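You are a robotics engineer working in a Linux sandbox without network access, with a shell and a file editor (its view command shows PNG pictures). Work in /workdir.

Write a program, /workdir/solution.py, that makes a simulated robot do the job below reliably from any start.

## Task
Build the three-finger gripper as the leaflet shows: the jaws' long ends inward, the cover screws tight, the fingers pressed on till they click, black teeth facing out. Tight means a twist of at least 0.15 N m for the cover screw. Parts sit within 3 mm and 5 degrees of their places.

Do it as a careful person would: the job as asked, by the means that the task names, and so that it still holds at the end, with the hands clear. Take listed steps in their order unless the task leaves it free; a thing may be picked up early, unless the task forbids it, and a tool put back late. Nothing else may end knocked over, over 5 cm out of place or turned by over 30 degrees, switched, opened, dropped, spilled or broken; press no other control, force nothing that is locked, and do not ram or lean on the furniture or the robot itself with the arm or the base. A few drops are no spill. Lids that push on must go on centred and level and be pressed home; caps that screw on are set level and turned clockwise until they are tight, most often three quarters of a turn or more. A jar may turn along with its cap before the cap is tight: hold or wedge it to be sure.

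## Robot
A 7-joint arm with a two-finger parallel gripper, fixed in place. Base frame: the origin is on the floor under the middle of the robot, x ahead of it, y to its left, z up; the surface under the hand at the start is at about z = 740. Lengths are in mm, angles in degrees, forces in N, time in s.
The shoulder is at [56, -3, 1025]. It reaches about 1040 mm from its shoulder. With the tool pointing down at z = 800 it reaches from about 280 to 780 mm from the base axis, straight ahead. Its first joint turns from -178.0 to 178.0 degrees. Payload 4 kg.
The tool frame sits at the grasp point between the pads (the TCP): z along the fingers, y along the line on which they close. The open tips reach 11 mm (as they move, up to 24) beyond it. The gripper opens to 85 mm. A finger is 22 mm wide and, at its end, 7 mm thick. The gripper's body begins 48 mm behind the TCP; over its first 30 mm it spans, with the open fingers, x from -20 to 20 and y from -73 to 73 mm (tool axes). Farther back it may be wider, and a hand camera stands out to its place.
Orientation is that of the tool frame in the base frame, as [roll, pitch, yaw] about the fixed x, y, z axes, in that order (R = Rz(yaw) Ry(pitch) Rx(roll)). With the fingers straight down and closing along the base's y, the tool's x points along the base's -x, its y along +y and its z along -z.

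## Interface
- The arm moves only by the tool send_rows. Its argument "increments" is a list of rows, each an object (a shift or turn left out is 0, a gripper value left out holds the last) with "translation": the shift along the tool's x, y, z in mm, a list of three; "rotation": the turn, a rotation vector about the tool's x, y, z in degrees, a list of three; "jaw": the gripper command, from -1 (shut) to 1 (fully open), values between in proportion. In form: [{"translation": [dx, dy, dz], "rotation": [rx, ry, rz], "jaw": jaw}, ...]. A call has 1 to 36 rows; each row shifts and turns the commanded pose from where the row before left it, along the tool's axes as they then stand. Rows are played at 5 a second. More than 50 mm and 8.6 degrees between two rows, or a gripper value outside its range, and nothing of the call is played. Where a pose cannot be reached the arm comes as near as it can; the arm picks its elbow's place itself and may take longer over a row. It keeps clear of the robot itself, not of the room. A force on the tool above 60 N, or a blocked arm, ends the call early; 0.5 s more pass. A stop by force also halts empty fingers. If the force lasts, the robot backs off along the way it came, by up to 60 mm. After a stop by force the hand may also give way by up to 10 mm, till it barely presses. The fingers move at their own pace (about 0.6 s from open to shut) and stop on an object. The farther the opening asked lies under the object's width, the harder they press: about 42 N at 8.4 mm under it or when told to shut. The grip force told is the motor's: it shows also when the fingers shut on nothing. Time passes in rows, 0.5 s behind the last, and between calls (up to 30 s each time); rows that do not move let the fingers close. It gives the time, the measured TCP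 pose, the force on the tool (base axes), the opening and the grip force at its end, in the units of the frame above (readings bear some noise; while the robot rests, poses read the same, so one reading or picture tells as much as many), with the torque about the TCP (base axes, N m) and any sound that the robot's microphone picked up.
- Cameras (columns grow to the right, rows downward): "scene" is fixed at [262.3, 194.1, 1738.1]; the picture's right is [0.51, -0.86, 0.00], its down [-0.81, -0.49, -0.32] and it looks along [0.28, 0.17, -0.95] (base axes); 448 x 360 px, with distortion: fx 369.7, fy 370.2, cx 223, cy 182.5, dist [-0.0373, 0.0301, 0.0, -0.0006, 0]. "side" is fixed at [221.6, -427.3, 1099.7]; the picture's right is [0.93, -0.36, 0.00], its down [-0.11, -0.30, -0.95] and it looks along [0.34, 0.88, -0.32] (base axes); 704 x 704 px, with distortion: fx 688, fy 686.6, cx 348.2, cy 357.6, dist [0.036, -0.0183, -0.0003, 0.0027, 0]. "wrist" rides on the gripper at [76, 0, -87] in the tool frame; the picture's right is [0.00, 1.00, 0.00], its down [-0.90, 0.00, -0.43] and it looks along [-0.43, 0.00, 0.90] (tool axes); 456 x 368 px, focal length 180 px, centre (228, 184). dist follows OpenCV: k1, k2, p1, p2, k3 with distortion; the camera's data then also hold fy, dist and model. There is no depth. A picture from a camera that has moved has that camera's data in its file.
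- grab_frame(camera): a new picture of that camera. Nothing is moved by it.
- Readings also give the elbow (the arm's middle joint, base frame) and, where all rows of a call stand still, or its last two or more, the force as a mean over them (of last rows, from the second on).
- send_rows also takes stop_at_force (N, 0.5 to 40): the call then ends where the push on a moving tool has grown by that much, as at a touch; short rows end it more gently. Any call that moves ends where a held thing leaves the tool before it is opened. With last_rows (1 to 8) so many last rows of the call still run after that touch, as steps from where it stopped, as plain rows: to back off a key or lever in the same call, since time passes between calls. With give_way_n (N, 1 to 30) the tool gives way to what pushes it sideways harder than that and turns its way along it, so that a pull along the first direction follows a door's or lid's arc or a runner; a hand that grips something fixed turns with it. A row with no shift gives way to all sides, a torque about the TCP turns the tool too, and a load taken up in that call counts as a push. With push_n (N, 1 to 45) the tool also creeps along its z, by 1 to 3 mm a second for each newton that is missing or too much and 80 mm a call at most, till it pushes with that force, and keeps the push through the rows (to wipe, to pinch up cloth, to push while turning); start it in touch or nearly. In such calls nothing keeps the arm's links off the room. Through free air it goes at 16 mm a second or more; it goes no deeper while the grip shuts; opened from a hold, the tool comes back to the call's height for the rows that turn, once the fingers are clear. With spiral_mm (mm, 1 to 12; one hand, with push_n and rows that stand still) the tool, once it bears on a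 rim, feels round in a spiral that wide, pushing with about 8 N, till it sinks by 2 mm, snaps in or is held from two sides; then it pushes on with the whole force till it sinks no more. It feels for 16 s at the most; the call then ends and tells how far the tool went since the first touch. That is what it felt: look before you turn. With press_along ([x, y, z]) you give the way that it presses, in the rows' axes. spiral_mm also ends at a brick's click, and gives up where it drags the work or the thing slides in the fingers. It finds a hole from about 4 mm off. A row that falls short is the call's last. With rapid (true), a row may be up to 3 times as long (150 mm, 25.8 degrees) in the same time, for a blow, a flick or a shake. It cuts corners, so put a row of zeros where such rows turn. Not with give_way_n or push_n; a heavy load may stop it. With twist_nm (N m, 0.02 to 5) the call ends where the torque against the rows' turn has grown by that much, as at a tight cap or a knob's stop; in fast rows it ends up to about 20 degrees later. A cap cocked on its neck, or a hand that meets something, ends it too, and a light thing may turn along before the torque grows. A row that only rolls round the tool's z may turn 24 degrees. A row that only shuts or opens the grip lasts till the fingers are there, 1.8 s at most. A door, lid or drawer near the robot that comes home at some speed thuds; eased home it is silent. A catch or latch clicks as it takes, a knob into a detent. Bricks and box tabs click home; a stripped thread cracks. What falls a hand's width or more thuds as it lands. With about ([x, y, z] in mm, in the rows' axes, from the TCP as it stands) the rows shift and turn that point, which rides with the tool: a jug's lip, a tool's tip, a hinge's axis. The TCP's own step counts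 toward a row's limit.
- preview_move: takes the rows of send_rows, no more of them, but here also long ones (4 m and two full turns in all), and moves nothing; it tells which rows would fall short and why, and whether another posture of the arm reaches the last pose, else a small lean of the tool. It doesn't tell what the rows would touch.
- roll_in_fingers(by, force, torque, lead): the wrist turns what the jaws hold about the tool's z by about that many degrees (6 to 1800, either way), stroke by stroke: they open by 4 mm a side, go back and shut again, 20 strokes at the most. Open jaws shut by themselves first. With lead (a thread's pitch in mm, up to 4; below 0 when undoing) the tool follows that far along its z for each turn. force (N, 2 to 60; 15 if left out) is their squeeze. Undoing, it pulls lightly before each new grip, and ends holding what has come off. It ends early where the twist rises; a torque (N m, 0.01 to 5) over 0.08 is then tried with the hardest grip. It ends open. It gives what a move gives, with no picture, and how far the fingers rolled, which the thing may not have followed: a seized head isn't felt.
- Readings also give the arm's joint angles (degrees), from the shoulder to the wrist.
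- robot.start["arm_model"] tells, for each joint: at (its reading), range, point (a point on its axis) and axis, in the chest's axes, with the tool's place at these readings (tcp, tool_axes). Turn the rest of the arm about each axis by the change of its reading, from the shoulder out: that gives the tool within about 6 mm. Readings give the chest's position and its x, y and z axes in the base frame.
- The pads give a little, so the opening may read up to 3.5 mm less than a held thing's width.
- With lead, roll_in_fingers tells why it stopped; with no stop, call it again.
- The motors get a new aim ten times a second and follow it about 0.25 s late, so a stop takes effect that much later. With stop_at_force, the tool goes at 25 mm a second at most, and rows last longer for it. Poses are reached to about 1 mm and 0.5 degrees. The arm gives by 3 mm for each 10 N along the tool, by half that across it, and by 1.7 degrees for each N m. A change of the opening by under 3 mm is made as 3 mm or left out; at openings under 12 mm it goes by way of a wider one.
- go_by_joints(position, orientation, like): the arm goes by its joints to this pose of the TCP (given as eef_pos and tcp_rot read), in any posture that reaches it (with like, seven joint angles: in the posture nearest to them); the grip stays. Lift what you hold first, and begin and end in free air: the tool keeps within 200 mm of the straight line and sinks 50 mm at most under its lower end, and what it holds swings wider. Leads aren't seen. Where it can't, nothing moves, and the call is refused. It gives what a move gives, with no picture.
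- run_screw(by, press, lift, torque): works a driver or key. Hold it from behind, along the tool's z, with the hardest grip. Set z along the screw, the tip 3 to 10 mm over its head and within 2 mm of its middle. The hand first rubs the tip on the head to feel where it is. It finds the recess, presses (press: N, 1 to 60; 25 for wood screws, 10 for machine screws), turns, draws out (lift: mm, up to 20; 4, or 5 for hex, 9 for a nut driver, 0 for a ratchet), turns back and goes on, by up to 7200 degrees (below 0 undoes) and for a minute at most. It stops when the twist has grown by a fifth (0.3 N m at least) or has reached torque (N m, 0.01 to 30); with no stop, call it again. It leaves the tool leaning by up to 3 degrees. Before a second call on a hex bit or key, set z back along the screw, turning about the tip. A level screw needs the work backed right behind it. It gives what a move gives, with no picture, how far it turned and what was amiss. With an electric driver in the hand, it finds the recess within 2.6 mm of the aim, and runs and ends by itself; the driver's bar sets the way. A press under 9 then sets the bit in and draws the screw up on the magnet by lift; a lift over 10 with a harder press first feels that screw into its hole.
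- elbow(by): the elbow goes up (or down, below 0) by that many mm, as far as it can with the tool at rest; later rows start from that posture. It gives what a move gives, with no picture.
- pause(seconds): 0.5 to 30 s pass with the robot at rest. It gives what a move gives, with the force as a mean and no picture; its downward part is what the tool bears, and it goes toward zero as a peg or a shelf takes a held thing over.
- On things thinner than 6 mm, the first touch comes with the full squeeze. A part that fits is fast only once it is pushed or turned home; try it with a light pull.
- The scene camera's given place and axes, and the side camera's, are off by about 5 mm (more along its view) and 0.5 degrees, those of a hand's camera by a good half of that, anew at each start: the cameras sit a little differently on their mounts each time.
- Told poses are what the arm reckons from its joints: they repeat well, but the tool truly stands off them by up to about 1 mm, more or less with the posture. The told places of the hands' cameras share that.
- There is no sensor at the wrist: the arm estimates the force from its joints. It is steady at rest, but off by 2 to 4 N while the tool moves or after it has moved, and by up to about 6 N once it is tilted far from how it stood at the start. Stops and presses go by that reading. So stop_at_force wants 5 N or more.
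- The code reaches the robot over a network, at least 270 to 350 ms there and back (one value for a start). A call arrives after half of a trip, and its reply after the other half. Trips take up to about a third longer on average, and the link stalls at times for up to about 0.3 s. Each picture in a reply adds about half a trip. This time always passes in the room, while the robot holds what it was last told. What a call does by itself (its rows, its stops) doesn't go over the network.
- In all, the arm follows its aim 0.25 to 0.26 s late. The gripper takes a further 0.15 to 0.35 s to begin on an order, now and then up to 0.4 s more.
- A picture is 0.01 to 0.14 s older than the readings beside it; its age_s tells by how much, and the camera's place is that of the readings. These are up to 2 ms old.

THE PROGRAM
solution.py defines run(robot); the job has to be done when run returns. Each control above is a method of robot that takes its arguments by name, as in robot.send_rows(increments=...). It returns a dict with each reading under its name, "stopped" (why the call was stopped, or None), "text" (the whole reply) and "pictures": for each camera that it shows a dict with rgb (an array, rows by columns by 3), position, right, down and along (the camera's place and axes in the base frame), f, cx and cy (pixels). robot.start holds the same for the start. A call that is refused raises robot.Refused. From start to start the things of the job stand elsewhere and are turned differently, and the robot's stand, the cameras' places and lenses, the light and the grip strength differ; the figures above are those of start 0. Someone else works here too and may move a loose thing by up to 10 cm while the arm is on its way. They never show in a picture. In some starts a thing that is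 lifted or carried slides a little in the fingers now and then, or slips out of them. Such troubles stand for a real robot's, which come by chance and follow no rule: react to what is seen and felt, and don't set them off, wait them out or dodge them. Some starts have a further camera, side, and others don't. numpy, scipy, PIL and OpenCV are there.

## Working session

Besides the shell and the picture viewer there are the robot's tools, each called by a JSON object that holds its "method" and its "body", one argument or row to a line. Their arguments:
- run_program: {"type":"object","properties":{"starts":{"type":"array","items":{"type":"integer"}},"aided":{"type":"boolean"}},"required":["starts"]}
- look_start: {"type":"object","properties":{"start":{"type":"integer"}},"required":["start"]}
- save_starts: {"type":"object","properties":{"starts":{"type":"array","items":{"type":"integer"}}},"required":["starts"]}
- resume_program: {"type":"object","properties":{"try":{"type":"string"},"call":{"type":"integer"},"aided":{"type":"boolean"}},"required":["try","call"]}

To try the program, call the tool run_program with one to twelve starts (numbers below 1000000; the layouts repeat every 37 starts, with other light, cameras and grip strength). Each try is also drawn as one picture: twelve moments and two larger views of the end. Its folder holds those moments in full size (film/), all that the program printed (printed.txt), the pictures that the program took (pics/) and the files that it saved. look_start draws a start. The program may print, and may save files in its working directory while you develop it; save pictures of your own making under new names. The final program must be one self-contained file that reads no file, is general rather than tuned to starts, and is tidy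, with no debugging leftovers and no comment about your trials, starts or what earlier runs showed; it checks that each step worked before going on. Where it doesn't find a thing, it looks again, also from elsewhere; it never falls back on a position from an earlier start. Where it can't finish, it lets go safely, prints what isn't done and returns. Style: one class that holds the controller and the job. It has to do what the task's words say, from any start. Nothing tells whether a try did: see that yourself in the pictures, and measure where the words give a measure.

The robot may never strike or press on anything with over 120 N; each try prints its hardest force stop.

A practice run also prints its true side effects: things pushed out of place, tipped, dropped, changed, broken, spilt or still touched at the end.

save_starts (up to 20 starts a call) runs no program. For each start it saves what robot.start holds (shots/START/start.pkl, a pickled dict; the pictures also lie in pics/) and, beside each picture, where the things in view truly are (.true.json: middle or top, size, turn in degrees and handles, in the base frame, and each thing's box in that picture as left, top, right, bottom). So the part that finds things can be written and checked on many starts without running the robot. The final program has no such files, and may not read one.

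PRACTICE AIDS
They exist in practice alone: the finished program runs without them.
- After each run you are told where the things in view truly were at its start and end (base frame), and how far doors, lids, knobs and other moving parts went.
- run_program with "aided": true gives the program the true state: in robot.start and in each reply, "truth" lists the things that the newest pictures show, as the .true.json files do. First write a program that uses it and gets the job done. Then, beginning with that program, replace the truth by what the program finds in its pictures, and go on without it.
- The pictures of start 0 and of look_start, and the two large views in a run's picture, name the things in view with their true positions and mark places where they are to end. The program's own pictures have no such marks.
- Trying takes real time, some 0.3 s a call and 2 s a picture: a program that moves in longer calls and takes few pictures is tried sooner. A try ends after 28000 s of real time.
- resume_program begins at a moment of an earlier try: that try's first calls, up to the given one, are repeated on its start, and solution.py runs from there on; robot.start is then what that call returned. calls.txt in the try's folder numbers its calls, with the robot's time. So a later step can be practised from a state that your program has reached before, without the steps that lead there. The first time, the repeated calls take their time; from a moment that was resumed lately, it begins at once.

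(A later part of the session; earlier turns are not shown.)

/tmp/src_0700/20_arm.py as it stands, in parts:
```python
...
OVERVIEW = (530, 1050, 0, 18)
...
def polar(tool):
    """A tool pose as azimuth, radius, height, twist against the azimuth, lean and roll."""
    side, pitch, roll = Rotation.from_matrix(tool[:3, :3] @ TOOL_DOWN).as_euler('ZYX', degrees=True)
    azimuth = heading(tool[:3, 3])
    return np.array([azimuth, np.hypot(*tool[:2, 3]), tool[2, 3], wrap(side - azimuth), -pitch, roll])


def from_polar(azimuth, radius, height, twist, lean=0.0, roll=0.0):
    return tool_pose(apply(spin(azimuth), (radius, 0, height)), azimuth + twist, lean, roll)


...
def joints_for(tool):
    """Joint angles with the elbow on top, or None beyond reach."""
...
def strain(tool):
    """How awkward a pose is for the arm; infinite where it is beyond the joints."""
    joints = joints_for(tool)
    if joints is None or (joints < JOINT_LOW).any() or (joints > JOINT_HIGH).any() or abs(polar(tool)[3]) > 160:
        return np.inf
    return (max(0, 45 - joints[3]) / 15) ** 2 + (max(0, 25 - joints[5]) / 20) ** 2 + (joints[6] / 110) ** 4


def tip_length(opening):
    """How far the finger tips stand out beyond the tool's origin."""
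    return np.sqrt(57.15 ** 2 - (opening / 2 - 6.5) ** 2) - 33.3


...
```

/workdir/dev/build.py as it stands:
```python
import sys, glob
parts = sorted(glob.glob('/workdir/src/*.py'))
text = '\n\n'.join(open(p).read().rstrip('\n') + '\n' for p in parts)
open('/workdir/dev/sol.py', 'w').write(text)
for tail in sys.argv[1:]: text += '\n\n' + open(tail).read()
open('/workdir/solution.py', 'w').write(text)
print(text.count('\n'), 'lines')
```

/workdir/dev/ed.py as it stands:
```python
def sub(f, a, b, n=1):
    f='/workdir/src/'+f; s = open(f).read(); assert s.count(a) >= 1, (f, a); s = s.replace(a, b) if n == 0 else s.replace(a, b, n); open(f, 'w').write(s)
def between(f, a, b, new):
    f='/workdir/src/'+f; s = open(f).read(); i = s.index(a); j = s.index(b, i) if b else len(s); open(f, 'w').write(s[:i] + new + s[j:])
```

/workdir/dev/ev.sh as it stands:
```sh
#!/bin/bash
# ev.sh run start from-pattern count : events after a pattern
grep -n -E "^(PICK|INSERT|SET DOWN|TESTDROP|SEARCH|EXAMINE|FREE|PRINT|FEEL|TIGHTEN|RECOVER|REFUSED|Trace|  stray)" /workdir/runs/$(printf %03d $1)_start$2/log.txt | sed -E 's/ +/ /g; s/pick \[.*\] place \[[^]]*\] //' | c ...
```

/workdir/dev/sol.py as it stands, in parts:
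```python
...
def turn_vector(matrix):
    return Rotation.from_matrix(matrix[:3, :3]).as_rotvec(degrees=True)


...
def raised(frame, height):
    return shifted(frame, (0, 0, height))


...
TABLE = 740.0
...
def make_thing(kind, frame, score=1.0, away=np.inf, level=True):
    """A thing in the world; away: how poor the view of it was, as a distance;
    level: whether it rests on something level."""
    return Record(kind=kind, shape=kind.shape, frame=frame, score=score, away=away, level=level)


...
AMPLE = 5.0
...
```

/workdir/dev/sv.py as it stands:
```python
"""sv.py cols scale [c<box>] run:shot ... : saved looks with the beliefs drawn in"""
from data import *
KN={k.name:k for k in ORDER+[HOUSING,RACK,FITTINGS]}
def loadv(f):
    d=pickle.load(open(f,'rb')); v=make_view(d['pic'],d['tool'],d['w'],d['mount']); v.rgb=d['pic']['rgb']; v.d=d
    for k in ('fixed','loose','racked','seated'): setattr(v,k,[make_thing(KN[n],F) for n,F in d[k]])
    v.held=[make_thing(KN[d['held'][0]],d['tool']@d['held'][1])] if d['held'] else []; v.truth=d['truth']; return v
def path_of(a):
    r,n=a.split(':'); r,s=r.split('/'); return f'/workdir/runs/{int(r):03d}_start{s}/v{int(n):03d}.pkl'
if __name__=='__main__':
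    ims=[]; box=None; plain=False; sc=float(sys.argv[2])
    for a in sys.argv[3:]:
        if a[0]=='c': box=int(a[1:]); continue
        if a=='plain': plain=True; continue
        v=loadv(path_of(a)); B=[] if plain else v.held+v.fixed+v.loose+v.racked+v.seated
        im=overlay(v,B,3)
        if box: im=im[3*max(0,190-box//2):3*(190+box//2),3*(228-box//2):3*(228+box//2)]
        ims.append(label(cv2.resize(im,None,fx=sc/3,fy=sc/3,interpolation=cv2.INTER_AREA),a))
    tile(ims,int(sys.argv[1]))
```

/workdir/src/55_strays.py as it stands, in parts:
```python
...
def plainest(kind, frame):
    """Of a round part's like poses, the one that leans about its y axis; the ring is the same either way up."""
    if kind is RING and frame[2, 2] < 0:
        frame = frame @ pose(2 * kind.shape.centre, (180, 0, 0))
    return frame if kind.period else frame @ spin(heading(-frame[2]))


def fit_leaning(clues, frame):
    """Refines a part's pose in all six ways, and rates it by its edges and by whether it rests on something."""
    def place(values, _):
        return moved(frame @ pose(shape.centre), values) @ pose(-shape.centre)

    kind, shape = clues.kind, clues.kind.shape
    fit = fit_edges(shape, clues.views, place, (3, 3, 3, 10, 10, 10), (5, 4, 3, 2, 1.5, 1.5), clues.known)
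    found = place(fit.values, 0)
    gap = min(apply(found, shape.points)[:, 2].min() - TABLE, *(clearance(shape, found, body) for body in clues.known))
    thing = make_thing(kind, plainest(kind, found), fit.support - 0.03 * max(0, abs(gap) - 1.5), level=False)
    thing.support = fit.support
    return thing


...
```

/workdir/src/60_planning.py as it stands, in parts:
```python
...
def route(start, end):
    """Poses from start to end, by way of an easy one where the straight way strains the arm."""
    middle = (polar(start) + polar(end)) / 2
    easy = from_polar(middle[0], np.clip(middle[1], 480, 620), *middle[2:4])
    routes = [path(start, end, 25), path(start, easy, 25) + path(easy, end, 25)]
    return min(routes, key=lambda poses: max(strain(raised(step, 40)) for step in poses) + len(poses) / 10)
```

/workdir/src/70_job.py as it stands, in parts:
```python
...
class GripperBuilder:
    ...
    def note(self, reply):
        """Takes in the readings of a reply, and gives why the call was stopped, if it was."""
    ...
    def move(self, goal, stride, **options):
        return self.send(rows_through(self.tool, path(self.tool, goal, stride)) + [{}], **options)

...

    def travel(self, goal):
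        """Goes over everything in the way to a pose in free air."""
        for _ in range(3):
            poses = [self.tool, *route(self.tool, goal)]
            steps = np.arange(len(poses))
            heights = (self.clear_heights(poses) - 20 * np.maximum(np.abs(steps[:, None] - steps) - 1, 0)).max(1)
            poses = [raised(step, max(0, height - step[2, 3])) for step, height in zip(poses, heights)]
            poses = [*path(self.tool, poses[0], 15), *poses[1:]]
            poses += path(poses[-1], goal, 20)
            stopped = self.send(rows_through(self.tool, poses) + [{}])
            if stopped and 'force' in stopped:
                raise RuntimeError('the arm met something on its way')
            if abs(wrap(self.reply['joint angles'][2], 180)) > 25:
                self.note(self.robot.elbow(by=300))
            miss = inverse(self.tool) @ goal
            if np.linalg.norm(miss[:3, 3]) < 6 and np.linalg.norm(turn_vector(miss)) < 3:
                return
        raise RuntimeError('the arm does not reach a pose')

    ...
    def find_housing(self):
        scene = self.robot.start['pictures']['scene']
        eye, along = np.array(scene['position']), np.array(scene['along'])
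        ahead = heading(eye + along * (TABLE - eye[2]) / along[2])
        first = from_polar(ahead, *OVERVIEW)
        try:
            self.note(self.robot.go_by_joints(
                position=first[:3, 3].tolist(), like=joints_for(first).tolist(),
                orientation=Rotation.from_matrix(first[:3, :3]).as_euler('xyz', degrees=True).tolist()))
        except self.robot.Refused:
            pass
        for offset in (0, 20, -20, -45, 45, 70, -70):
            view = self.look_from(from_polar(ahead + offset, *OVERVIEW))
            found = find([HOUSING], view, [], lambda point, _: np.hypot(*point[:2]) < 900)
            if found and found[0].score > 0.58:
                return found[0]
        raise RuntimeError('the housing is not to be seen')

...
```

```bash
cd /workdir/dev && sed -n '600,712p' ../runs/028_start32/log.txt | grep -v "refit\|look" | cut -c1-250 | tail -62; W=250 ./ev.sh 28 32 | head -40 | grep -n -B3 "not reach"
```

```text
   #463 t1019 send3  [401.5 378.4 841.7] [86.2 20.5  6.2] F [-1.9 -3.5 -2.2] w 30.4 q [ -6.  84.  60. 104.]  
   #464 t1030 send36  [366.6 416.1 820.2] [-87.4  59.9 -10.6] F [-2.2  1.1  2.5] w 30.4 q [ 79.  60.  90. -94.]  
   #465 t1031 send1  [366.7 415.9 820.2] [-87.4  59.9 -10.7] F [-2.1  0.9  2.3] w 30.4 q [ 79.  60.  89. -94.]  
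   #466 t1034 elbo0 {'by': 300} [366.9 415.6 819.9] [-87.3  59.9 -10.8] F [-2.7  0.1  2.7] w 30.4 q [  18.   59.   91. -128.]  {'out of reach, approached as far as the arm can': 'row 1'}
   #467 t1035 send2  [366.9 415.6 819.8] [-87.3  59.9 -10.8] F [-2.6  0.1  2.9] w 24.3 q [  18.   59.   91. -128.]  
   #468 t1036 send1  [366.9 415.6 819.8] [-87.3  59.9 -10.8] F [-2.7  0.1  2.8] w 24.3 q [  18.   59.   91. -128.]  
  observe 94 0.7s ['fing 0.88', 'jaw 0.86'] loose 5
   #470 t1045 send33  [384.7 389.3 826.9] [79.9 -0.1 -0.1] F [-1.6 -2.4 -0.4] w 24.3 q [ 26.  92. -51. -86.]  
   #471 t1047 elbo0 {'by': 300} [384.9 389.2 827. ] [79.8 -0.  -0.1] F [-2.8 -1.4  1. ] w 24.3 q [ 17.  92. -49. -93.]  {'out of reach, approached as far as the arm can': 'row 1'}
   #472 t1048 send1  [384.8 389.1 826.8] [79.8 -0.  -0.1] F [-2.8 -1.5  1. ] w 24.3 q [ 17.  92. -49. -93.]  
  observe 95 0.3s ['jaw 0.85'] loose 5
   #474 t1051 send4  [386.  389.6 826.7] [80.8 -0.   0. ] F [-1.2 -2.  -0.5] w 24.3 q [ 17.  92. -50. -92.]  
PICK jaw@[382.2 394.3 757. ] y-53 tilt0 score 0.85 seated price 0.7 w12/24/24 pick [ 45.2 548.1 781.8  81.3  -0.    0. ] place [ 23.1 601.5 839.8 -83.2  -0.   -0.1] true [382.0, 395.0, 757.0] y-54.0 tilt0 err[ 0.2 -0.7  0. ]
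   #475 t1053 send5 {'stop_at_force': 16} [386.  388.6 795.8] [81.4 -0.   0.1] F [-1.8 -1.7  0.9] w 24.3 q [ 24.  93. -47. -85.]  
   #476 t1054 send4 {'stop_at_force': 12} [386.6 389.3 786.3] [81.4 -0.   0. ] F [-2.2 -3.   2.2] w 24.3 q [ 23.  93. -46. -84.]  
   #477 t1056 send4 {'stop_at_force': 9.5} [385.8 389.  781.4] [81.4 -0.   0.1] F [-0.7 -2.4  1.2] w 24.3 q [ 23.  94. -45. -84.]  
   #478 t1058 send2  [385.9 389.1 781.7] [81.4 -0.1  0. ] F [-1.2 -0.7  0.6] w 12.2 q [ 23.  94. -45. -84.]  
   #479 t1059 send1  [385.9 389.  781.7] [81.4 -0.1  0. ] F [-1.1 -0.8  0.7] w 12.2 q [ 23.  94. -45. -84.]  
  grip pick sup 0.82 shift [ 0.1 -0.2 -0.4] turn [-0.  0. -0.] jaw@[381.8 394.2 757.3] y-53 tilt0 true [382.0, 394.0, 757.0] y-53.0 tilt1 err[-0.2  0.2  0.3]
INSERT jaw [553.2 236.1 798. ] tool [553.  236.1 839.4]
   #481 t1065 send29  [516.5 280.5 867.5] [-43.4  -0.1   0.3] F [-4.1 -0.7 -1.3] w 12.2 q [ 112.   84. -113. -175.]  {'out of reach, approached as far as the arm can': 'row 22 (row 22: joint 7 at its end (1 is at the shoulder); short by 8.0 mm and 6.
   #482 t1066 elbo0 {'by': 300} [516.3 280.6 867.9] [-43.3  -0.1   0.3] F [-2.  -1.8 -2.4] w 12.2 q [ 111.   84. -112. -175.]  {'out of reach, approached as far as the arm can': 'row 1'}
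   #483 t1067 send9  [516.4 280.5 868.7] [-43.3  -0.1   0.3] F [-1.9 -2.9 -1.6] w 12.2 q [ 111.   84. -112. -175.]  {'out of reach, approached as far as the arm can': 'row 2 (row 2: joint 7 at its end (1 is at the shoulder); short by 10.0 mm and 8.0 
   #484 t1068 elbo0 {'by': 300} [516.4 280.5 868.7] [-43.3  -0.1   0.3] F [-1.8 -3.  -1.5] w 12.2 q [ 111.   84. -112. -175.]  {'out of reach, approached as far as the arm can': 'row 1'}
   #485 t1070 send9  [516.4 280.5 868.7] [-43.3  -0.1   0.3] F [-1.8 -3.  -1.6] w 12.2 q [ 111.   84. -112. -175.]  {'out of reach, approached as far as the arm can': 'row 2 (row 2: joint 7 at its end (1 is at the shoulder); short by 11.0 mm and 8.0 
   #486 t1071 elbo0 {'by': 300} [516.4 280.5 868.7] [-43.3  -0.1   0.3] F [-1.8 -2.9 -1.6] w 12.2 q [ 111.   84. -112. -175.]  {'out of reach, approached as far as the arm can': 'row 1'}
PRINT Setback: the arm does not reach a pose.
RECOVER
   #487 t1072 send3  [516.4 279.9 894.1] [-43.3  -0.1   0.3] F [-0.6 -2.3 -0.1] w 12.2 q [ 117.   82. -118. -175.]  
   #488 t1075 send11  [382.9 388.8 826.5] [-43.3  -0.1   0.1] F [-1.  -1.9  0.3] w 12.2 q [  98.   93.  -98. -173.]  
   #489 t1077 elbo0 {'by': 300} [382.9 388.9 826.7] [-43.3  -0.1   0.1] F [-1.3 -1.7 -0.6] w 12.2 q [  89.   93.  -88. -175.]  {'out of reach, approached as far as the arm can': 'row 1'}
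   #490 t1079 send6 {'stop_at_force': 13} [382.  388.4 793.1] [-43.5  -0.1   0.1] F [-1.7 -0.9 -0.8] w 12.2 q [  86.   95.  -85. -174.]  
   #491 t1081 send4 {'stop_at_force': 9} [382.2 388.6 783.6] [-43.5  -0.3   0.6] F [-1.9 -2.4 -0.9] w 12.2 q [  86.   95.  -85. -174.]  
   #492 t1082 send4 {'stop_at_force': 6.5} [382.2 388.6 782.1] [-42.9  -0.1   0.1] F [-2.1 -4.2  0.9] w 12.2 q [  86.   95.  -84. -174.] stopped in row 4: the force on the tool changed by as much a 
   #493 t1084 send2  [382.2 388.6 782.1] [-42.9  -0.1   0.1] F [-2.  -4.4  0.4] w 26.2 q [  86.   95.  -84. -174.]  
   #494 t1086 send6  [382.1 388.3 806.5] [-42.9  -0.1   0.1] F [-3.3 -2.3  0.6] w 26.2 q [  87.   94.  -86. -174.]  
   #495 t1087 send3  [382.2 388.6 831.7] [-43.   -0.1   0.1] F [ 0.3 -1.3  0.7] w 26.2 q [  89.   93.  -88. -175.]  
   #496 t1089 send4  [382.1 388.5 827.5] [-43.   -0.1   0.1] F [-1.8 -1.1  0.3] w 26.2 q [  89.   94.  -88. -175.]  
   #497 t1090 elbo0 {'by': 300} [382.  388.5 827.5] [-43.   -0.1   0.1] F [-0.1 -2.9  1.6] w 26.2 q [  88.   94.  -87. -175.]  {'out of reach, approached as far as the arm can': 'row 1'}
   #498 t1092 send2  [382.  388.9 827.6] [-43.   -0.    0.1] F [ 0.5 -1.8  2. ] w 23.0 q [  88.   94.  -87. -175.]  
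   #499 t1093 send1  [382.  388.9 827.6] [-43.   -0.1   0.1] F [ 0.5 -1.7  2.1] w 23.0 q [  88.   93.  -87. -175.]  
  observe 97 0.2s ['jaw 0.86'] loose 5
   #501 t1096 send4  [382.3 388.7 826.6] [-43.   -0.1   0.1] F [-0.9 -2.   2.1] w 23.0 q [  88.   94.  -87. -175.]  
   #502 t1097 elbo0 {'by': 300} [382.3 388.8 826.7] [-43.   -0.    0.1] F [-1.  -1.9  2.1] w 23.0 q [  88.   94.  -87. -175.]  {'out of reach, approached as far as the arm can': 'row 1'}
PICK jaw@[388.1 389.  757. ] y-178 tilt0 score 0.86 seated price 0.5 w12/24/24 pick [ 45.5 544.7 781.8 -43.3  -0.    0. ] place [ 23.1 601.5 839.8 -83.2  -0.   -0.1] true [388.0, 389.0, 757.0] y-177.0 tilt0 err[ 0.1 -0.   0. ]
   #503 t1099 send5 {'stop_at_force': 16} [381.4 388.8 795.6] [-43.5   0.1  -0.4] F [-0.7 -1.7  2. ] w 23.0 q [  86.   94.  -85. -175.]  
   #504 t1100 send4 {'stop_at_force': 12} [381.4 389.  786.2] [-43.   -0.1   0.1] F [-2.7 -2.1 -1. ] w 23.0 q [  85.   95.  -84. -174.]  
   #505 t1102 send4 {'stop_at_force': 9.5} [381.2 389.2 781.9] [-43.5  -0.1   0.1] F [-1.2 -1.3  0.4] w 23.0 q [  85.   95.  -84. -174.]  
   #506 t1104 send2  [381.1 389.1 781.9] [-43.5  -0.1   0.1] F [-1.3 -1.5  0.5] w 12.2 q [  85.   95.  -84. -174.]  
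   #507 t1105 send1  [381.1 389.1 781.9] [-43.5  -0.1   0.1] F [-1.3 -1.5  0.4] w 12.2 q [  85.   95.  -84. -174.]  
  grip pick sup 0.73 shift [-0.3  0.4  0.1] turn [-0. -0.  0.] jaw@[387.3 388.9 757. ] y-178 tilt0 true [388.0, 389.0, 757.0] y-177.0 tilt0 err[-0.7 -0.1 -0. ]
INSERT jaw [553.2 236.1 798. ] tool [553.8 236.1 839.9]
   #509 t1107 send16  [396.7 378.4 822.9] [-46.7  -0.1  -0. ] F [-3.5 -3.1 -0.9] w 12.2 q [ 108.   93. -108. -175.]  {'out of reach, approached as far as the arm can': 'row 5 (row 5: joint 7 at its end (1 is at the shoulder); short by 22.0 mm and 6.0
   #510 t1108 elbo0 {'by': 300} [396.5 378.7 822.9] [-46.8  -0.1   0.1] F [-3.  -2.7 -1.1] w 12.2 q [ 107.   93. -107. -175.]  {'out of reach, approached as far as the arm can': 'row 1'}
   #511 t1110 send13  [397.7 377.  824.7] [-47.1   0.1  -0. ] F [-1.4 -0.9  0.5] w 12.2 q [ 110.   93. -110. -176.]  {'out of reach, approached as far as the arm can': 'row 2 (row 2: joint 7 at its end (1 is at the shoulder); short by 20.0 mm and 5.0
   #512 t1111 elbo0 {'by': 300} [397.7 377.2 824.6] [-47.1   0.1  -0. ] F [-1.6 -3.3 -2.1] w 12.2 q [ 109.   93. -109. -176.]  {'out of reach, approached as far as the arm can': 'row 1'}
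   #513 t1112 send13  [397.8 377.  824.4] [-47.1   0.1  -0. ] F [-1.5 -3.3 -2.1] w 12.2 q [ 109.   93. -109. -176.]  {'out of reach, approached as far as the arm can': 'row 2 (row 2: joint 7 at its end (1 is at the shoulder); short by 21.0 mm and 6.0
   #514 t1113 elbo0 {'by': 300} [397.7 377.  824.5] [-47.1   0.1  -0. ] F [-2.5 -3.  -0.9] w 12.2 q [ 108.   93. -108. -176.]  {'out of reach, approached as far as the arm can': 'row 1'}
PRINT Setback: the arm does not reach a pose.
RECOVER
   #515 t1114 send3  [397.6 376.7 849.3] [-47.1   0.1  -0. ] F [-1.4 -1.2 -0.7] w 12.2 q [ 112.   92. -112. -176.]  
   #516 t1116 send5  [382.7 389.4 826.6] [-46.8   0.1   0. ] F [-0.4 -3.  -0.7] w 12.2 q [ 112.   93. -112. -175.]  
```

```bash
cd /workdir/dev && python3 - <<'E'
from ed import *
sub('60_planning.py', "return min(routes, key=lambda poses: max(strain(raised(step, 40)) for step in poses) + len(poses) / 10)",
"""return min(routes, key=lambda poses: max(strain(raised(step, 40)) for step in poses) + len(poses) / 10
               + 5 * any(map(wrist_straight, poses)))""")
sub('20_arm.py', '''def tip_length(''', '''def wrist_straight(tool):
    """Whether the wrist is so straight in a pose that it may flip over."""
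    joints = joints_for(tool)
    return joints is None or joints[5] < 18


def tip_length(''')
sub('70_job.py', '''        for _ in range(3):
            poses = [self.tool, *route(self.tool, goal)]''', '''        for attempt in range(3):
            if attempt == 2 or (self.reply['joint angles'][5] < 0 and not wrist_straight(self.tool)):
                self.unwind()
            poses = [self.tool, *route(self.tool, goal)]''')
sub('70_job.py', '''            if np.linalg.norm(miss[:3, 3]) < 6 and np.linalg.norm(turn_vector(miss)) < 3:
                return
''', '''            flipped = self.reply['joint angles'][5] < 0 and not wrist_straight(goal) and not attempt
            if np.linalg.norm(miss[:3, 3]) < 6 and np.linalg.norm(turn_vector(miss)) < 3 and not flipped:
                return
''')
sub('70_job.py', '''    def travel(self, goal):''', '''    def swing_to(self, tool):
        """Goes by the joints, if the arm can, to a pose high over the bench with the elbow on top."""
        angles = Rotation.from_matrix(tool[:3, :3]).as_euler('xyz', degrees=True)
        try:
            self.note(self.robot.go_by_joints(position=tool[:3, 3].tolist(), orientation=angles.tolist(),
                                              like=joints_for(tool).tolist()))
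        except self.robot.Refused:
            pass

    def unwind(self):
        """Brings an arm that has got into another posture back into the usual one."""
        azimuth, radius, height, twist, _, _ = polar(self.tool)
        self.move(raised(self.tool, max(0, TABLE + 200 - height)), 20)
        self.move(from_polar(azimuth, *OVERVIEW[:2], twist), 25)
        if self.tool[2, 3] > TABLE + 190:
            self.swing_to(from_polar(azimuth, *OVERVIEW))

    def travel(self, goal):''')
between('70_job.py', "        first = from_polar(ahead, *OVERVIEW)", "        for offset in (0, 20, -20", "        self.swing_to(from_polar(ahead, *OVERVIEW))\n")
sub('70_job.py', "azimuth, radius, height, twist, _, _ = polar", "azimuth, _, height, twist, _, _ = polar")
E
python3 build.py; for r in 23 25 28; do grep -h -E "^   #" ../runs/0${r}_*/log.txt | sed -E 's/.* q \[([^]]*)\].*/\1/' | awk '{ if ($3<15) n++; t++ } END {print n, t}'; done; grep -c -E " q \[ *-?[0-9]+\. +[0-9]+\. +-[0-9]+\." ../runs/02[358]_*/log.txt | grep -v ":0"
```

```text
1656 lines
64 9846
30 7863
274 10827
../runs/023_start8/log.txt:11
../runs/025_start26/log.txt:9
../runs/028_start32/log.txt:207
```

```bash
cd /workdir/dev && W=210 ./ev.sh 28 23 | awk '/no way|go home/{print}' ; W=190 ./ev.sh 28 23 | sed -n '28,110p' | grep -v "^[0-9]*: stray\|RECOVER\|INSERT\|SET DOWN"
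```

```text
589:PRINT Setback: there is no way to take the jaw.
770:PRINT Setback: the jaw does not go home.
276:SEARCH cone
296:PICK cone@[504.1 316. 747. ] y-0 tilt0 score 0.75 seated price 0.9 w38/50/50 true [504.0, 316.0, 747.0] y82.0 tilt0 err[ 0.1 -0. 0. ]
323:FEEL -0.5
331:PICK jaw@[679.7 181.1 757. ] y-94 tilt0 score 0.90 seated price 0.3 w12/24/24 true [679.0, 181.0, 757.0] y-95.0 tilt0 err[0.7 0.1 0. ]
341:TESTDROP jaw [-20.4 -36.5 154.1]
342:PRINT Setback: test drop.
345:SEARCH jaw
363:EXAMINE jaw [601.9 105.7 830. ]
380:EXAMINED jaw@[600.1 102.3 828.7] y-111 tilt1 0.58 true [601.0, 103.0, 829.0] y-111.0 tilt0 err[-0.9 -0.7 -0.3]
389:PICK jaw@[600.1 102.5 828.8] y-111 tilt1 score 0.54 standing price 5.9 w16/28/28 true [601.0, 103.0, 829.0] y-111.0 tilt0 err[-0.9 -0.5 -0.2]
413:PICK jaw@[482.3 313.7 757. ] y-60 tilt0 score 0.81 seated price 0.9 w16/28/28 true [482.0, 314.0, 757.0] y-60.0 tilt0 err[ 0.3 -0.3 0. ]
423:TESTDROP jaw [-20.9 -35.1 154.4]
424:PRINT Setback: test drop.
427:SEARCH jaw
445:EXAMINE jaw [559.9 126.7 827. ]
463:EXAMINED jaw@[561.2 114.1 825.9] y-110 tilt24 0.41 true [561.0, 115.0, 826.0] y-109.0 tilt27 err[ 0.2 -0.9 -0.1]
512:EXAMINE jaw [ 838. -102.3 782. ]
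530:EXAMINED jaw@[ 831.4 -102.3 799. ] y0 tilt0 0.00 true [582.0, 8.0, 757.0] y179.0 tilt0 err[ 249.4 -110.3 42. ]
531:EXAMINE jaw [586. 47.7 851. ]
548:EXAMINED jaw@[565.3 113.9 837.8] y-103 tilt23 0.31 true [561.0, 115.0, 826.0] y-109.0 tilt27 err[ 4.3 -1.1 11.8]
549:EXAMINE jaw [784. -54.3 866. ]
567:EXAMINED jaw@[857.8 -99.4 809.7] y173 tilt138 0.45 true [582.0, 8.0, 757.0] y179.0 tilt0 err[ 275.8 -107.4 52.7]
568:EXAMINE jaw [574.9 99.7 820. ]
587:EXAMINED jaw@[561.2 114.3 825.6] y-109 tilt24 0.40 true [561.0, 115.0, 826.0] y-109.0 tilt27 err[ 0.2 -0.7 -0.4]
588:FREE UP jaw@[857.8 -99.4 809.7] y173 tilt138 False
589:PRINT Setback: there is no way to take the jaw.
608:PICK jaw@[581. 7.9 757. ] y179 tilt0 score 0.82 seated price 1.5 w16/28/28 true [582.0, 8.0, 757.0] y179.0 tilt0 err[-1. -0.1 0. ]
637:PICK jaw@[ 457.3 -228.7 757. ] y50 tilt0 score 0.79 seated price 1.1 w12/24/24 true [458.0, -228.0, 757.0] y50.0 tilt0 err[-0.7 -0.7 0. ]
648:PRINT Setback: the part slipped out of the fingers.
651:SEARCH jaw
663:PICK jaw@[ 457.2 -228.7 757. ] y51 tilt0 score 0.81 seated price 0.8 w16/28/28 true [458.0, -228.0, 757.0] y51.0 tilt0 err[-0.8 -0.7 0. ]
673:PRINT Setback: the part slipped out of the fingers.
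676:SEARCH jaw
695:EXAMINE jaw [553.9 9.7 758. ]
713:EXAMINED jaw@[555.4 8.1 761.5] y93 tilt27 0.69 true [556.0, 8.0, 762.0] y93.0 tilt27 err[-0.6 0.1 -0.5]
724:PICK jaw@[555.2 7.9 761.5] y93 tilt27 score 0.65 standing price 5.9 w12/24/24 true [556.0, 8.0, 762.0] y93.0 tilt27 err[-0.8 -0.1 -0.5]
751:PICK jaw@[ 489.3 -103.2 757. ] y135 tilt0 score 0.90 seated price 0.3 w12/24/24 true [489.0, -103.0, 757.0] y135.0 tilt0 err[ 0.3 -0.2 0. ]
770:PRINT Setback: the jaw does not go home.
786:PICK jaw@[483.2 313.5 757. ] y138 tilt0 score 0.90 seated price 0.6 w12/24/24 true [483.0, 314.0, 757.0] y138.0 tilt0 err[ 0.2 -0.5 0. ]
809:SEARCH jaw
827:EXAMINE jaw [553.9 84.7 827. ]
844:EXAMINED jaw@[559.8 80. 833. ] y156 tilt11 0.42 true [561.0, 81.0, 829.0] y-23.0 tilt0 err[-1.2 -1. 4. ]
892:EXAMINE jaw [ 838. -102.3 782. ]
908:EXAMINED jaw@[ 831.4 -102.3 799. ] y0 tilt0 0.00 true [557.0, 69.0, 815.0] y-120.0 tilt0 err[ 274.4 -171.3 -16. ]
909:EXAMINE jaw [574.9 99.7 820. ]
926:EXAMINED jaw@[566.4 80. 833.1] y161 tilt122 0.42 true [561.0, 81.0, 829.0] y-23.0 tilt0 err[ 5.4 -1. 4.1]
935:PICK jaw@[566.3 80.4 833.1] y161 tilt122 score 0.38 lying price 22.4 w18/23/30 true [561.0, 81.0, 829.0] y-23.0 tilt0 err[ 5.3 -0.6 4.1]
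942:EXAMINE jaw [566.3 80.4 833.1]
961:EXAMINED jaw@[565.6 78.2 833.3] y158 tilt121 0.41 true [563.0, 82.0, 829.0] y-24.0 tilt4 err[ 2.6 -3.8 4.3]
962:PICK FAILED
971:PICK jaw@[565.6 78.3 833.3] y158 tilt121 score 0.37 lying price 25.6 w18/30/30 true [563.0, 82.0, 829.0] y-24.0 tilt4 err[ 2.6 -3.7 4.3]
978:EXAMINE jaw [565.6 78.3 833.3]
997:EXAMINED jaw@[563.5 76.4 832.4] y150 tilt122 0.44 true [561.0, 81.0, 829.0] y-31.0 tilt0 err[ 2.5 -4.6 3.4]
998:PICK FAILED
1007:PICK jaw@[563.2 76.3 832.4] y150 tilt122 score 0.40 lying price 25.3 w18/30/30 true [561.0, 81.0, 829.0] y-31.0 tilt0 err[ 2.2 -4.7 3.4]
1014:EXAMINE jaw [563.2 76.3 832.4]
```

```bash
cd /workdir/dev && W=170 ./ev.sh 28 23 | awk -F: '$1>1014 && $1<1500' | grep -v "^[0-9]*: stray\|RECOVER\|INSERT\|SET DOWN\|EXAMINE " | head -30; for l in 445 549 827 909; do sed -n "$l,$((l+18))p" ../runs/028_start23/log.txt | grep "look" | tr -d '\n'; echo; done
```

```text
1032:EXAMINED jaw@[560. 80.8 830.1] y143 tilt9 0.45 true [561.0, 80.0, 829.0] y-36.0 tilt0 err[-1. 0.8 1.1]
1033:PICK FAILED
1047:PICK jaw@[560.8 80.1 830.1] y143 tilt9 score 0.37 standing price 7.1 w16/28/28 true [561.0, 80.0, 829.0] y-36.0 tilt0 err[-0.2 0.1 1.1]
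1071:EXAMINED jaw@[562.8 75.8 832.7] y145 tilt120 0.44 true [561.0, 80.0, 829.0] y-36.0 tilt0 err[ 1.8 -4.2 3.7]
1072:PICK FAILED
1081:PICK jaw@[562.8 75.7 832.7] y145 tilt120 score 0.40 lying price 25.3 w18/30/30 true [561.0, 80.0, 829.0] y-36.0 tilt0 err[ 1.8 -4.3 3.7]
1106:EXAMINED jaw@[560.7 82.7 832.2] y-43 tilt14 0.44 true [562.0, 82.0, 829.0] y-42.0 tilt0 err[-1.3 0.7 3.2]
1107:PICK FAILED
1115:PICK jaw@[560.2 83.3 832.2] y-43 tilt14 score 0.40 standing price 6.6 w12/24/24 true [562.0, 82.0, 829.0] y-42.0 tilt0 err[-1.8 1.3 3.2]
1140:EXAMINED jaw@[563. 76.8 831.7] y138 tilt122 0.43 true [561.0, 82.0, 829.0] y-43.0 tilt0 err[ 2. -5.2 2.7]
1141:PICK FAILED
1150:PICK jaw@[562.3 76.9 831.7] y138 tilt122 score 0.39 lying price 25.5 w18/30/30 true [561.0, 82.0, 829.0] y-43.0 tilt0 err[ 1.3 -5.1 2.7]
1176:EXAMINED jaw@[566.1 80.6 832.7] y136 tilt121 0.44 true [563.0, 84.0, 829.0] y-48.0 tilt4 err[ 3.1 -3.4 3.7]
1177:PICK FAILED
1186:PICK jaw@[566.3 80.6 832.7] y136 tilt121 score 0.40 lying price 24.7 w18/30/30 true [563.0, 84.0, 829.0] y-48.0 tilt4 err[ 3.3 -3.4 3.7]
1211:EXAMINED jaw@[563. 84.3 828.7] y-47 tilt4 0.57 true [563.0, 84.0, 829.0] y-48.0 tilt4 err[ 0. 0.3 -0.3]
1212:PICK FAILED
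1220:PICK jaw@[563.4 84.2 828.7] y-47 tilt4 score 0.53 standing price 6.3 w16/28/28 true [563.0, 84.0, 829.0] y-48.0 tilt4 err[ 0.4 0.2 -0.3]
1244:PICK jaw@[481.5 313.2 757. ] y-61 tilt0 score 0.80 seated price 1.1 w16/28/28 true [481.0, 314.0, 757.0] y-61.0 tilt0 err[ 0.5 -0.8 0. ]
1273:PICK cover@[682.1 418.5 750. ] y63 tilt0 score 0.79 seated price 3.5 w30/42/38 true [682.0, 419.0, 750.0] y93.0 tilt0 err[ 0.1 -0.5 0. ]
1283:PRINT Setback: the part slipped out of the fingers.
1286:SEARCH cover
1298:PICK cover@[657.9 276.6 750. ] y37 tilt0 score 0.83 seated price 1.0 w30/42/42 true [658.0, 277.0, 750.0] y67.0 tilt0 err[-0.1 -0.4 0. ]
1308:TESTDROP cover [ -2. -4. 144.4]
1309:PRINT Setback: test drop.
1312:SEARCH cover
1347:EXAMINED cover@[622.3 216.1 756.2] y111 tilt6 0.78 true [622.0, 216.0, 756.0] y141.0 tilt6 err[0.3 0.1 0.2]
1355:PICK cover@[622.3 215.8 756.2] y111 tilt6 score 0.74 standing price 6.0 w30/42/42 true [622.0, 216.0, 756.0] y141.0 tilt6 err[ 0.3 -0.2 0.2]
1379:PICK cover@[482.6 312.8 750. ] y75 tilt0 score 0.83 seated price 0.9 w30/42/42 true [483.0, 313.0, 750.0] y-135.0 tilt0 err[-0.4 -0.2 0. ]
1409:PICK screw@[699.7 -58.2 773. ] y-0 tilt0 score 0.96 seated price 1.1 w13/25/25 true [700.0, -58.0, 773.0] y-90.0 tilt0 err[-0.3 -0.2 -0. ]
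  look 64  look 65  look 66  look 67  look 68
  look 90  look 91  look 92  look 93  look 94
  look 131  look 132  look 133  look 134  look 135
  look 152  look 153  look 154  look 155  look 156
```

```bash
cd /workdir/dev && python3 sv.py 5 2.2 plain c150 28/23:{64..68} 28/23:{131..135} 28/23:{90..94}
```

```text
(no output)
```

View /workdir/view/a.png

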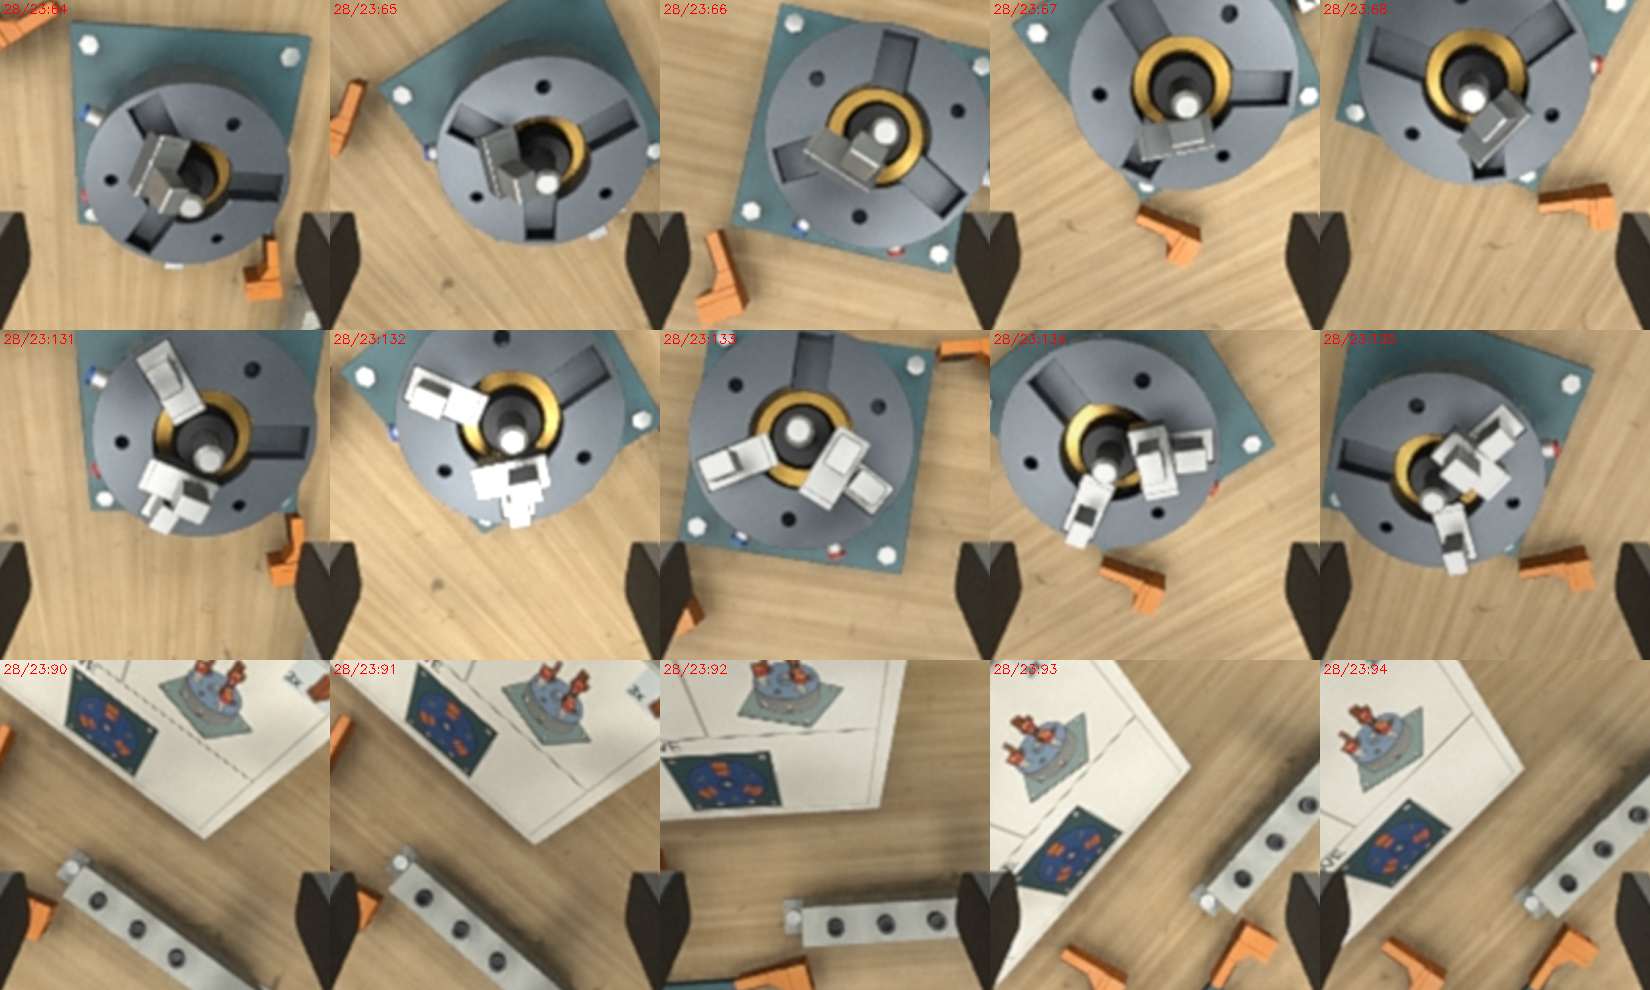

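```bash
cd /workdir/dev && python3 - <<'E'
from ed import *
sub('55_strays.py', """    thing = make_thing(kind, plainest(kind, found), fit.support - 0.03 * max(0, abs(gap) - 1.5), level=False)
""", """    doubt = 0.3 if gap >= AMPLE else 0.03 * max(0, abs(gap) - 1.5)
    thing = make_thing(kind, plainest(kind, found), fit.support - doubt, level=False)
""")
E
python3 build.py; grep -n -B7 "has shifted" ../runs/028_start10/log.txt | grep -E "PICK|grip|look|PRINT" | cut -c1-260; grep -n -B40 "has shifted" ../runs/028_start10/log.txt | grep -E "PICK|EXAMINED|grip pick" | cut -c1-260; echo; W=200 ./ev.sh 28 36 | grep -B6 -A2 "go home" | grep -v "stray\|RECOVER"
```

```text
1657 lines
1260-  look 149
1261-  grip pick sup 0.10 shift [ 0.3  0.  -0.2] turn [0. 0. 0.] finger@[ 521.3 -216.1  765.9] y101 tilt57 true [464.0, -109.0, 750.0] y-63.0 tilt93 err[  57.3 -107.1   15.9]
1265-  look 150
1266-  grip check sup 0.04 0.04 0.02 0.01 0.01 0.01 shift [0. 0. 0.] turn [0. 0. 0.] finger@[ 525.2 -234.4  812.8] y90 tilt0 true [464.0, -109.0, 750.0] y-63.0 tilt93 err[  61.2 -125.4   62.8]
1267:PRINT Setback: the finger has shifted in the fingers.
1406-  grip pick sup 0.28 shift [0.2 0.  0.3] turn [0. 0. 0.] finger@[ 480.5 -284.2  774.8] y73 tilt136 true [464.0, -109.0, 750.0] y-63.0 tilt93 err[  16.5 -175.2   24.8]
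1411-  look 176
1412-  grip check sup 0.06 0.08 0.07 0.08 0.10 0.15 shift [0. 0. 0.] turn [0. 0. 0.] finger@[ 476.  -275.8  818.2] y-104 tilt22 true [464.0, -109.0, 750.0] y-63.0 tilt93 err[  12.  -166.8   68.2]
1413:PRINT Setback: the finger has shifted in the fingers.
1487-  look 189
1488-  grip check sup 0.09 0.14 0.08 0.08 0.06 0.03 shift [0. 0. 0.] turn [0. 0. 0.] finger@[ 475.8 -274.3  816.2] y31 tilt22 true [464.0, -109.0, 750.0] y-63.0 tilt93 err[  11.8 -165.3   66.2]
1489:PRINT Setback: the finger has shifted in the fingers.
1241-EXAMINED finger@[ 520.8 -216.2  765.9] y101 tilt57 0.40 true [464.0, -109.0, 750.0] y-63.0 tilt93 err[  56.8 -107.2   15.9]
1254-PICK finger@[ 520.8 -216.2  765.9] y101 tilt57 score 0.32 standing price 9.9 w22/34/34 pick [-23.3 569.1 781.3 -57.5  16.5  -1.7] place [-25.6 582.5 768.9 -64.4 -40.    0. ] true [464.0, -109.0, 750.0] y-63.0 tilt93 err[  56.8 -107.2   15.9]
1261-  grip pick sup 0.10 shift [ 0.3  0.  -0.2] turn [0. 0. 0.] finger@[ 521.3 -216.1  765.9] y101 tilt57 true [464.0, -109.0, 750.0] y-63.0 tilt93 err[  57.3 -107.1   15.9]
1383-EXAMINED finger@[ 480.5 -284.1  773.3] y62 tilt137 0.39 true [464.0, -109.0, 750.0] y-63.0 tilt93 err[  16.5 -175.1   23.3]
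1399-PICK finger@[ 480.5 -284.1  773.3] y62 tilt137 score 0.31 standing price 30.2 w22/34/34 pick [-29.8 559.  798.3 129.  -55.6  19.3] place [-32.6 555.8 767.4  92.1  58.6  16.3] true [464.0, -109.0, 750.0] y-63.0 tilt93 err[  16.5 -175.1   23.3]
1406-  grip pick sup 0.28 shift [0.2 0.  0.3] turn [0. 0. 0.] finger@[ 480.5 -284.2  774.8] y73 tilt136 true [464.0, -109.0, 750.0] y-63.0 tilt93 err[  16.5 -175.2   24.8]
1460-EXAMINED finger@[ 468.2 -272.2  770. ] y50 tilt136 0.44 true [464.0, -109.0, 750.0] y-63.0 tilt93 err[   4.2 -163.2   20. ]
1474-PICK finger@[ 468.2 -272.2  770. ] y50 tilt136 score 0.36 standing price 25.2 w22/34/34 pick [-29.5 545.  790.1 -71.9  65.4 -22. ] place [-28.2 561.3 768.9  51.8 -48.3  -7.3] true [464.0, -109.0, 750.0] y-63.0 tilt93 err[   4.2 -163.2   20. ]
1481-  grip pick sup 0.19 shift [-0.5  0.   0.5] turn [0. 0. 0.] finger@[ 469.  -272.6  770.2] y50 tilt136 true [464.0, -109.0, 750.0] y-63.0 tilt93 err[   5.  -163.6   20.2]

399:SEARCH jaw
415:PICK jaw@[618.6 72.5 757. ] y-174 tilt0 score 0.89 seated price 0.1 w12/24/24 true [619.0, 72.0, 757.0] y-173.0 tilt0 err[-0.4 0.5 0. ]
423:INSERT jaw [553.7 213.9 798. ] tool [553.9 214.2 840. ]
445:PICK jaw@[749.7 78.7 757. ] y-39 tilt0 score 0.86 seated price 1.6 w12/24/24 true [750.0, 78.0, 757.0] y-39.0 tilt0 err[-0.3 0.7 0. ]
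453:INSERT jaw [616.7 250.4 797.9] tool [616.8 250.5 839.1]
466:PRINT Setback: the jaw does not go home.
482:PICK jaw@[389.2 389.2 757. ] y23 tilt0 score 0.82 seated price 0.1 w12/24/24 true [389.0, 389.0, 757.0] y23.0 tilt0 err[0.2 0.2 0. ]
--
495:SEARCH jaw
507:PICK jaw@[386.4 389.4 757. ] y22 tilt0 score 0.80 seated price 0.1 w12/24/24 true [386.0, 389.0, 757.0] y23.0 tilt0 err[0.4 0.4 0. ]
515:INSERT jaw [616.7 250.4 797.9] tool [616.3 250.2 839.2]
537:PICK jaw@[738.9 217.7 757. ] y-72 tilt0 score 0.82 seated price 5.1 w12/24/24 true [739.0, 217.0, 757.0] y-72.0 tilt0 err[-0.1 0.7 0. ]
545:INSERT jaw [553.6 286.7 798. ] tool [554.5 286.1 840.8]
558:PRINT Setback: the jaw does not go home.
574:PICK jaw@[388.8 389.9 757. ] y138 tilt0 score 0.76 seated price 1.0 w12/24/24 true [390.0, 390.0, 757.0] y138.0 tilt0 err[-1.2 -0.1 0. ]
```

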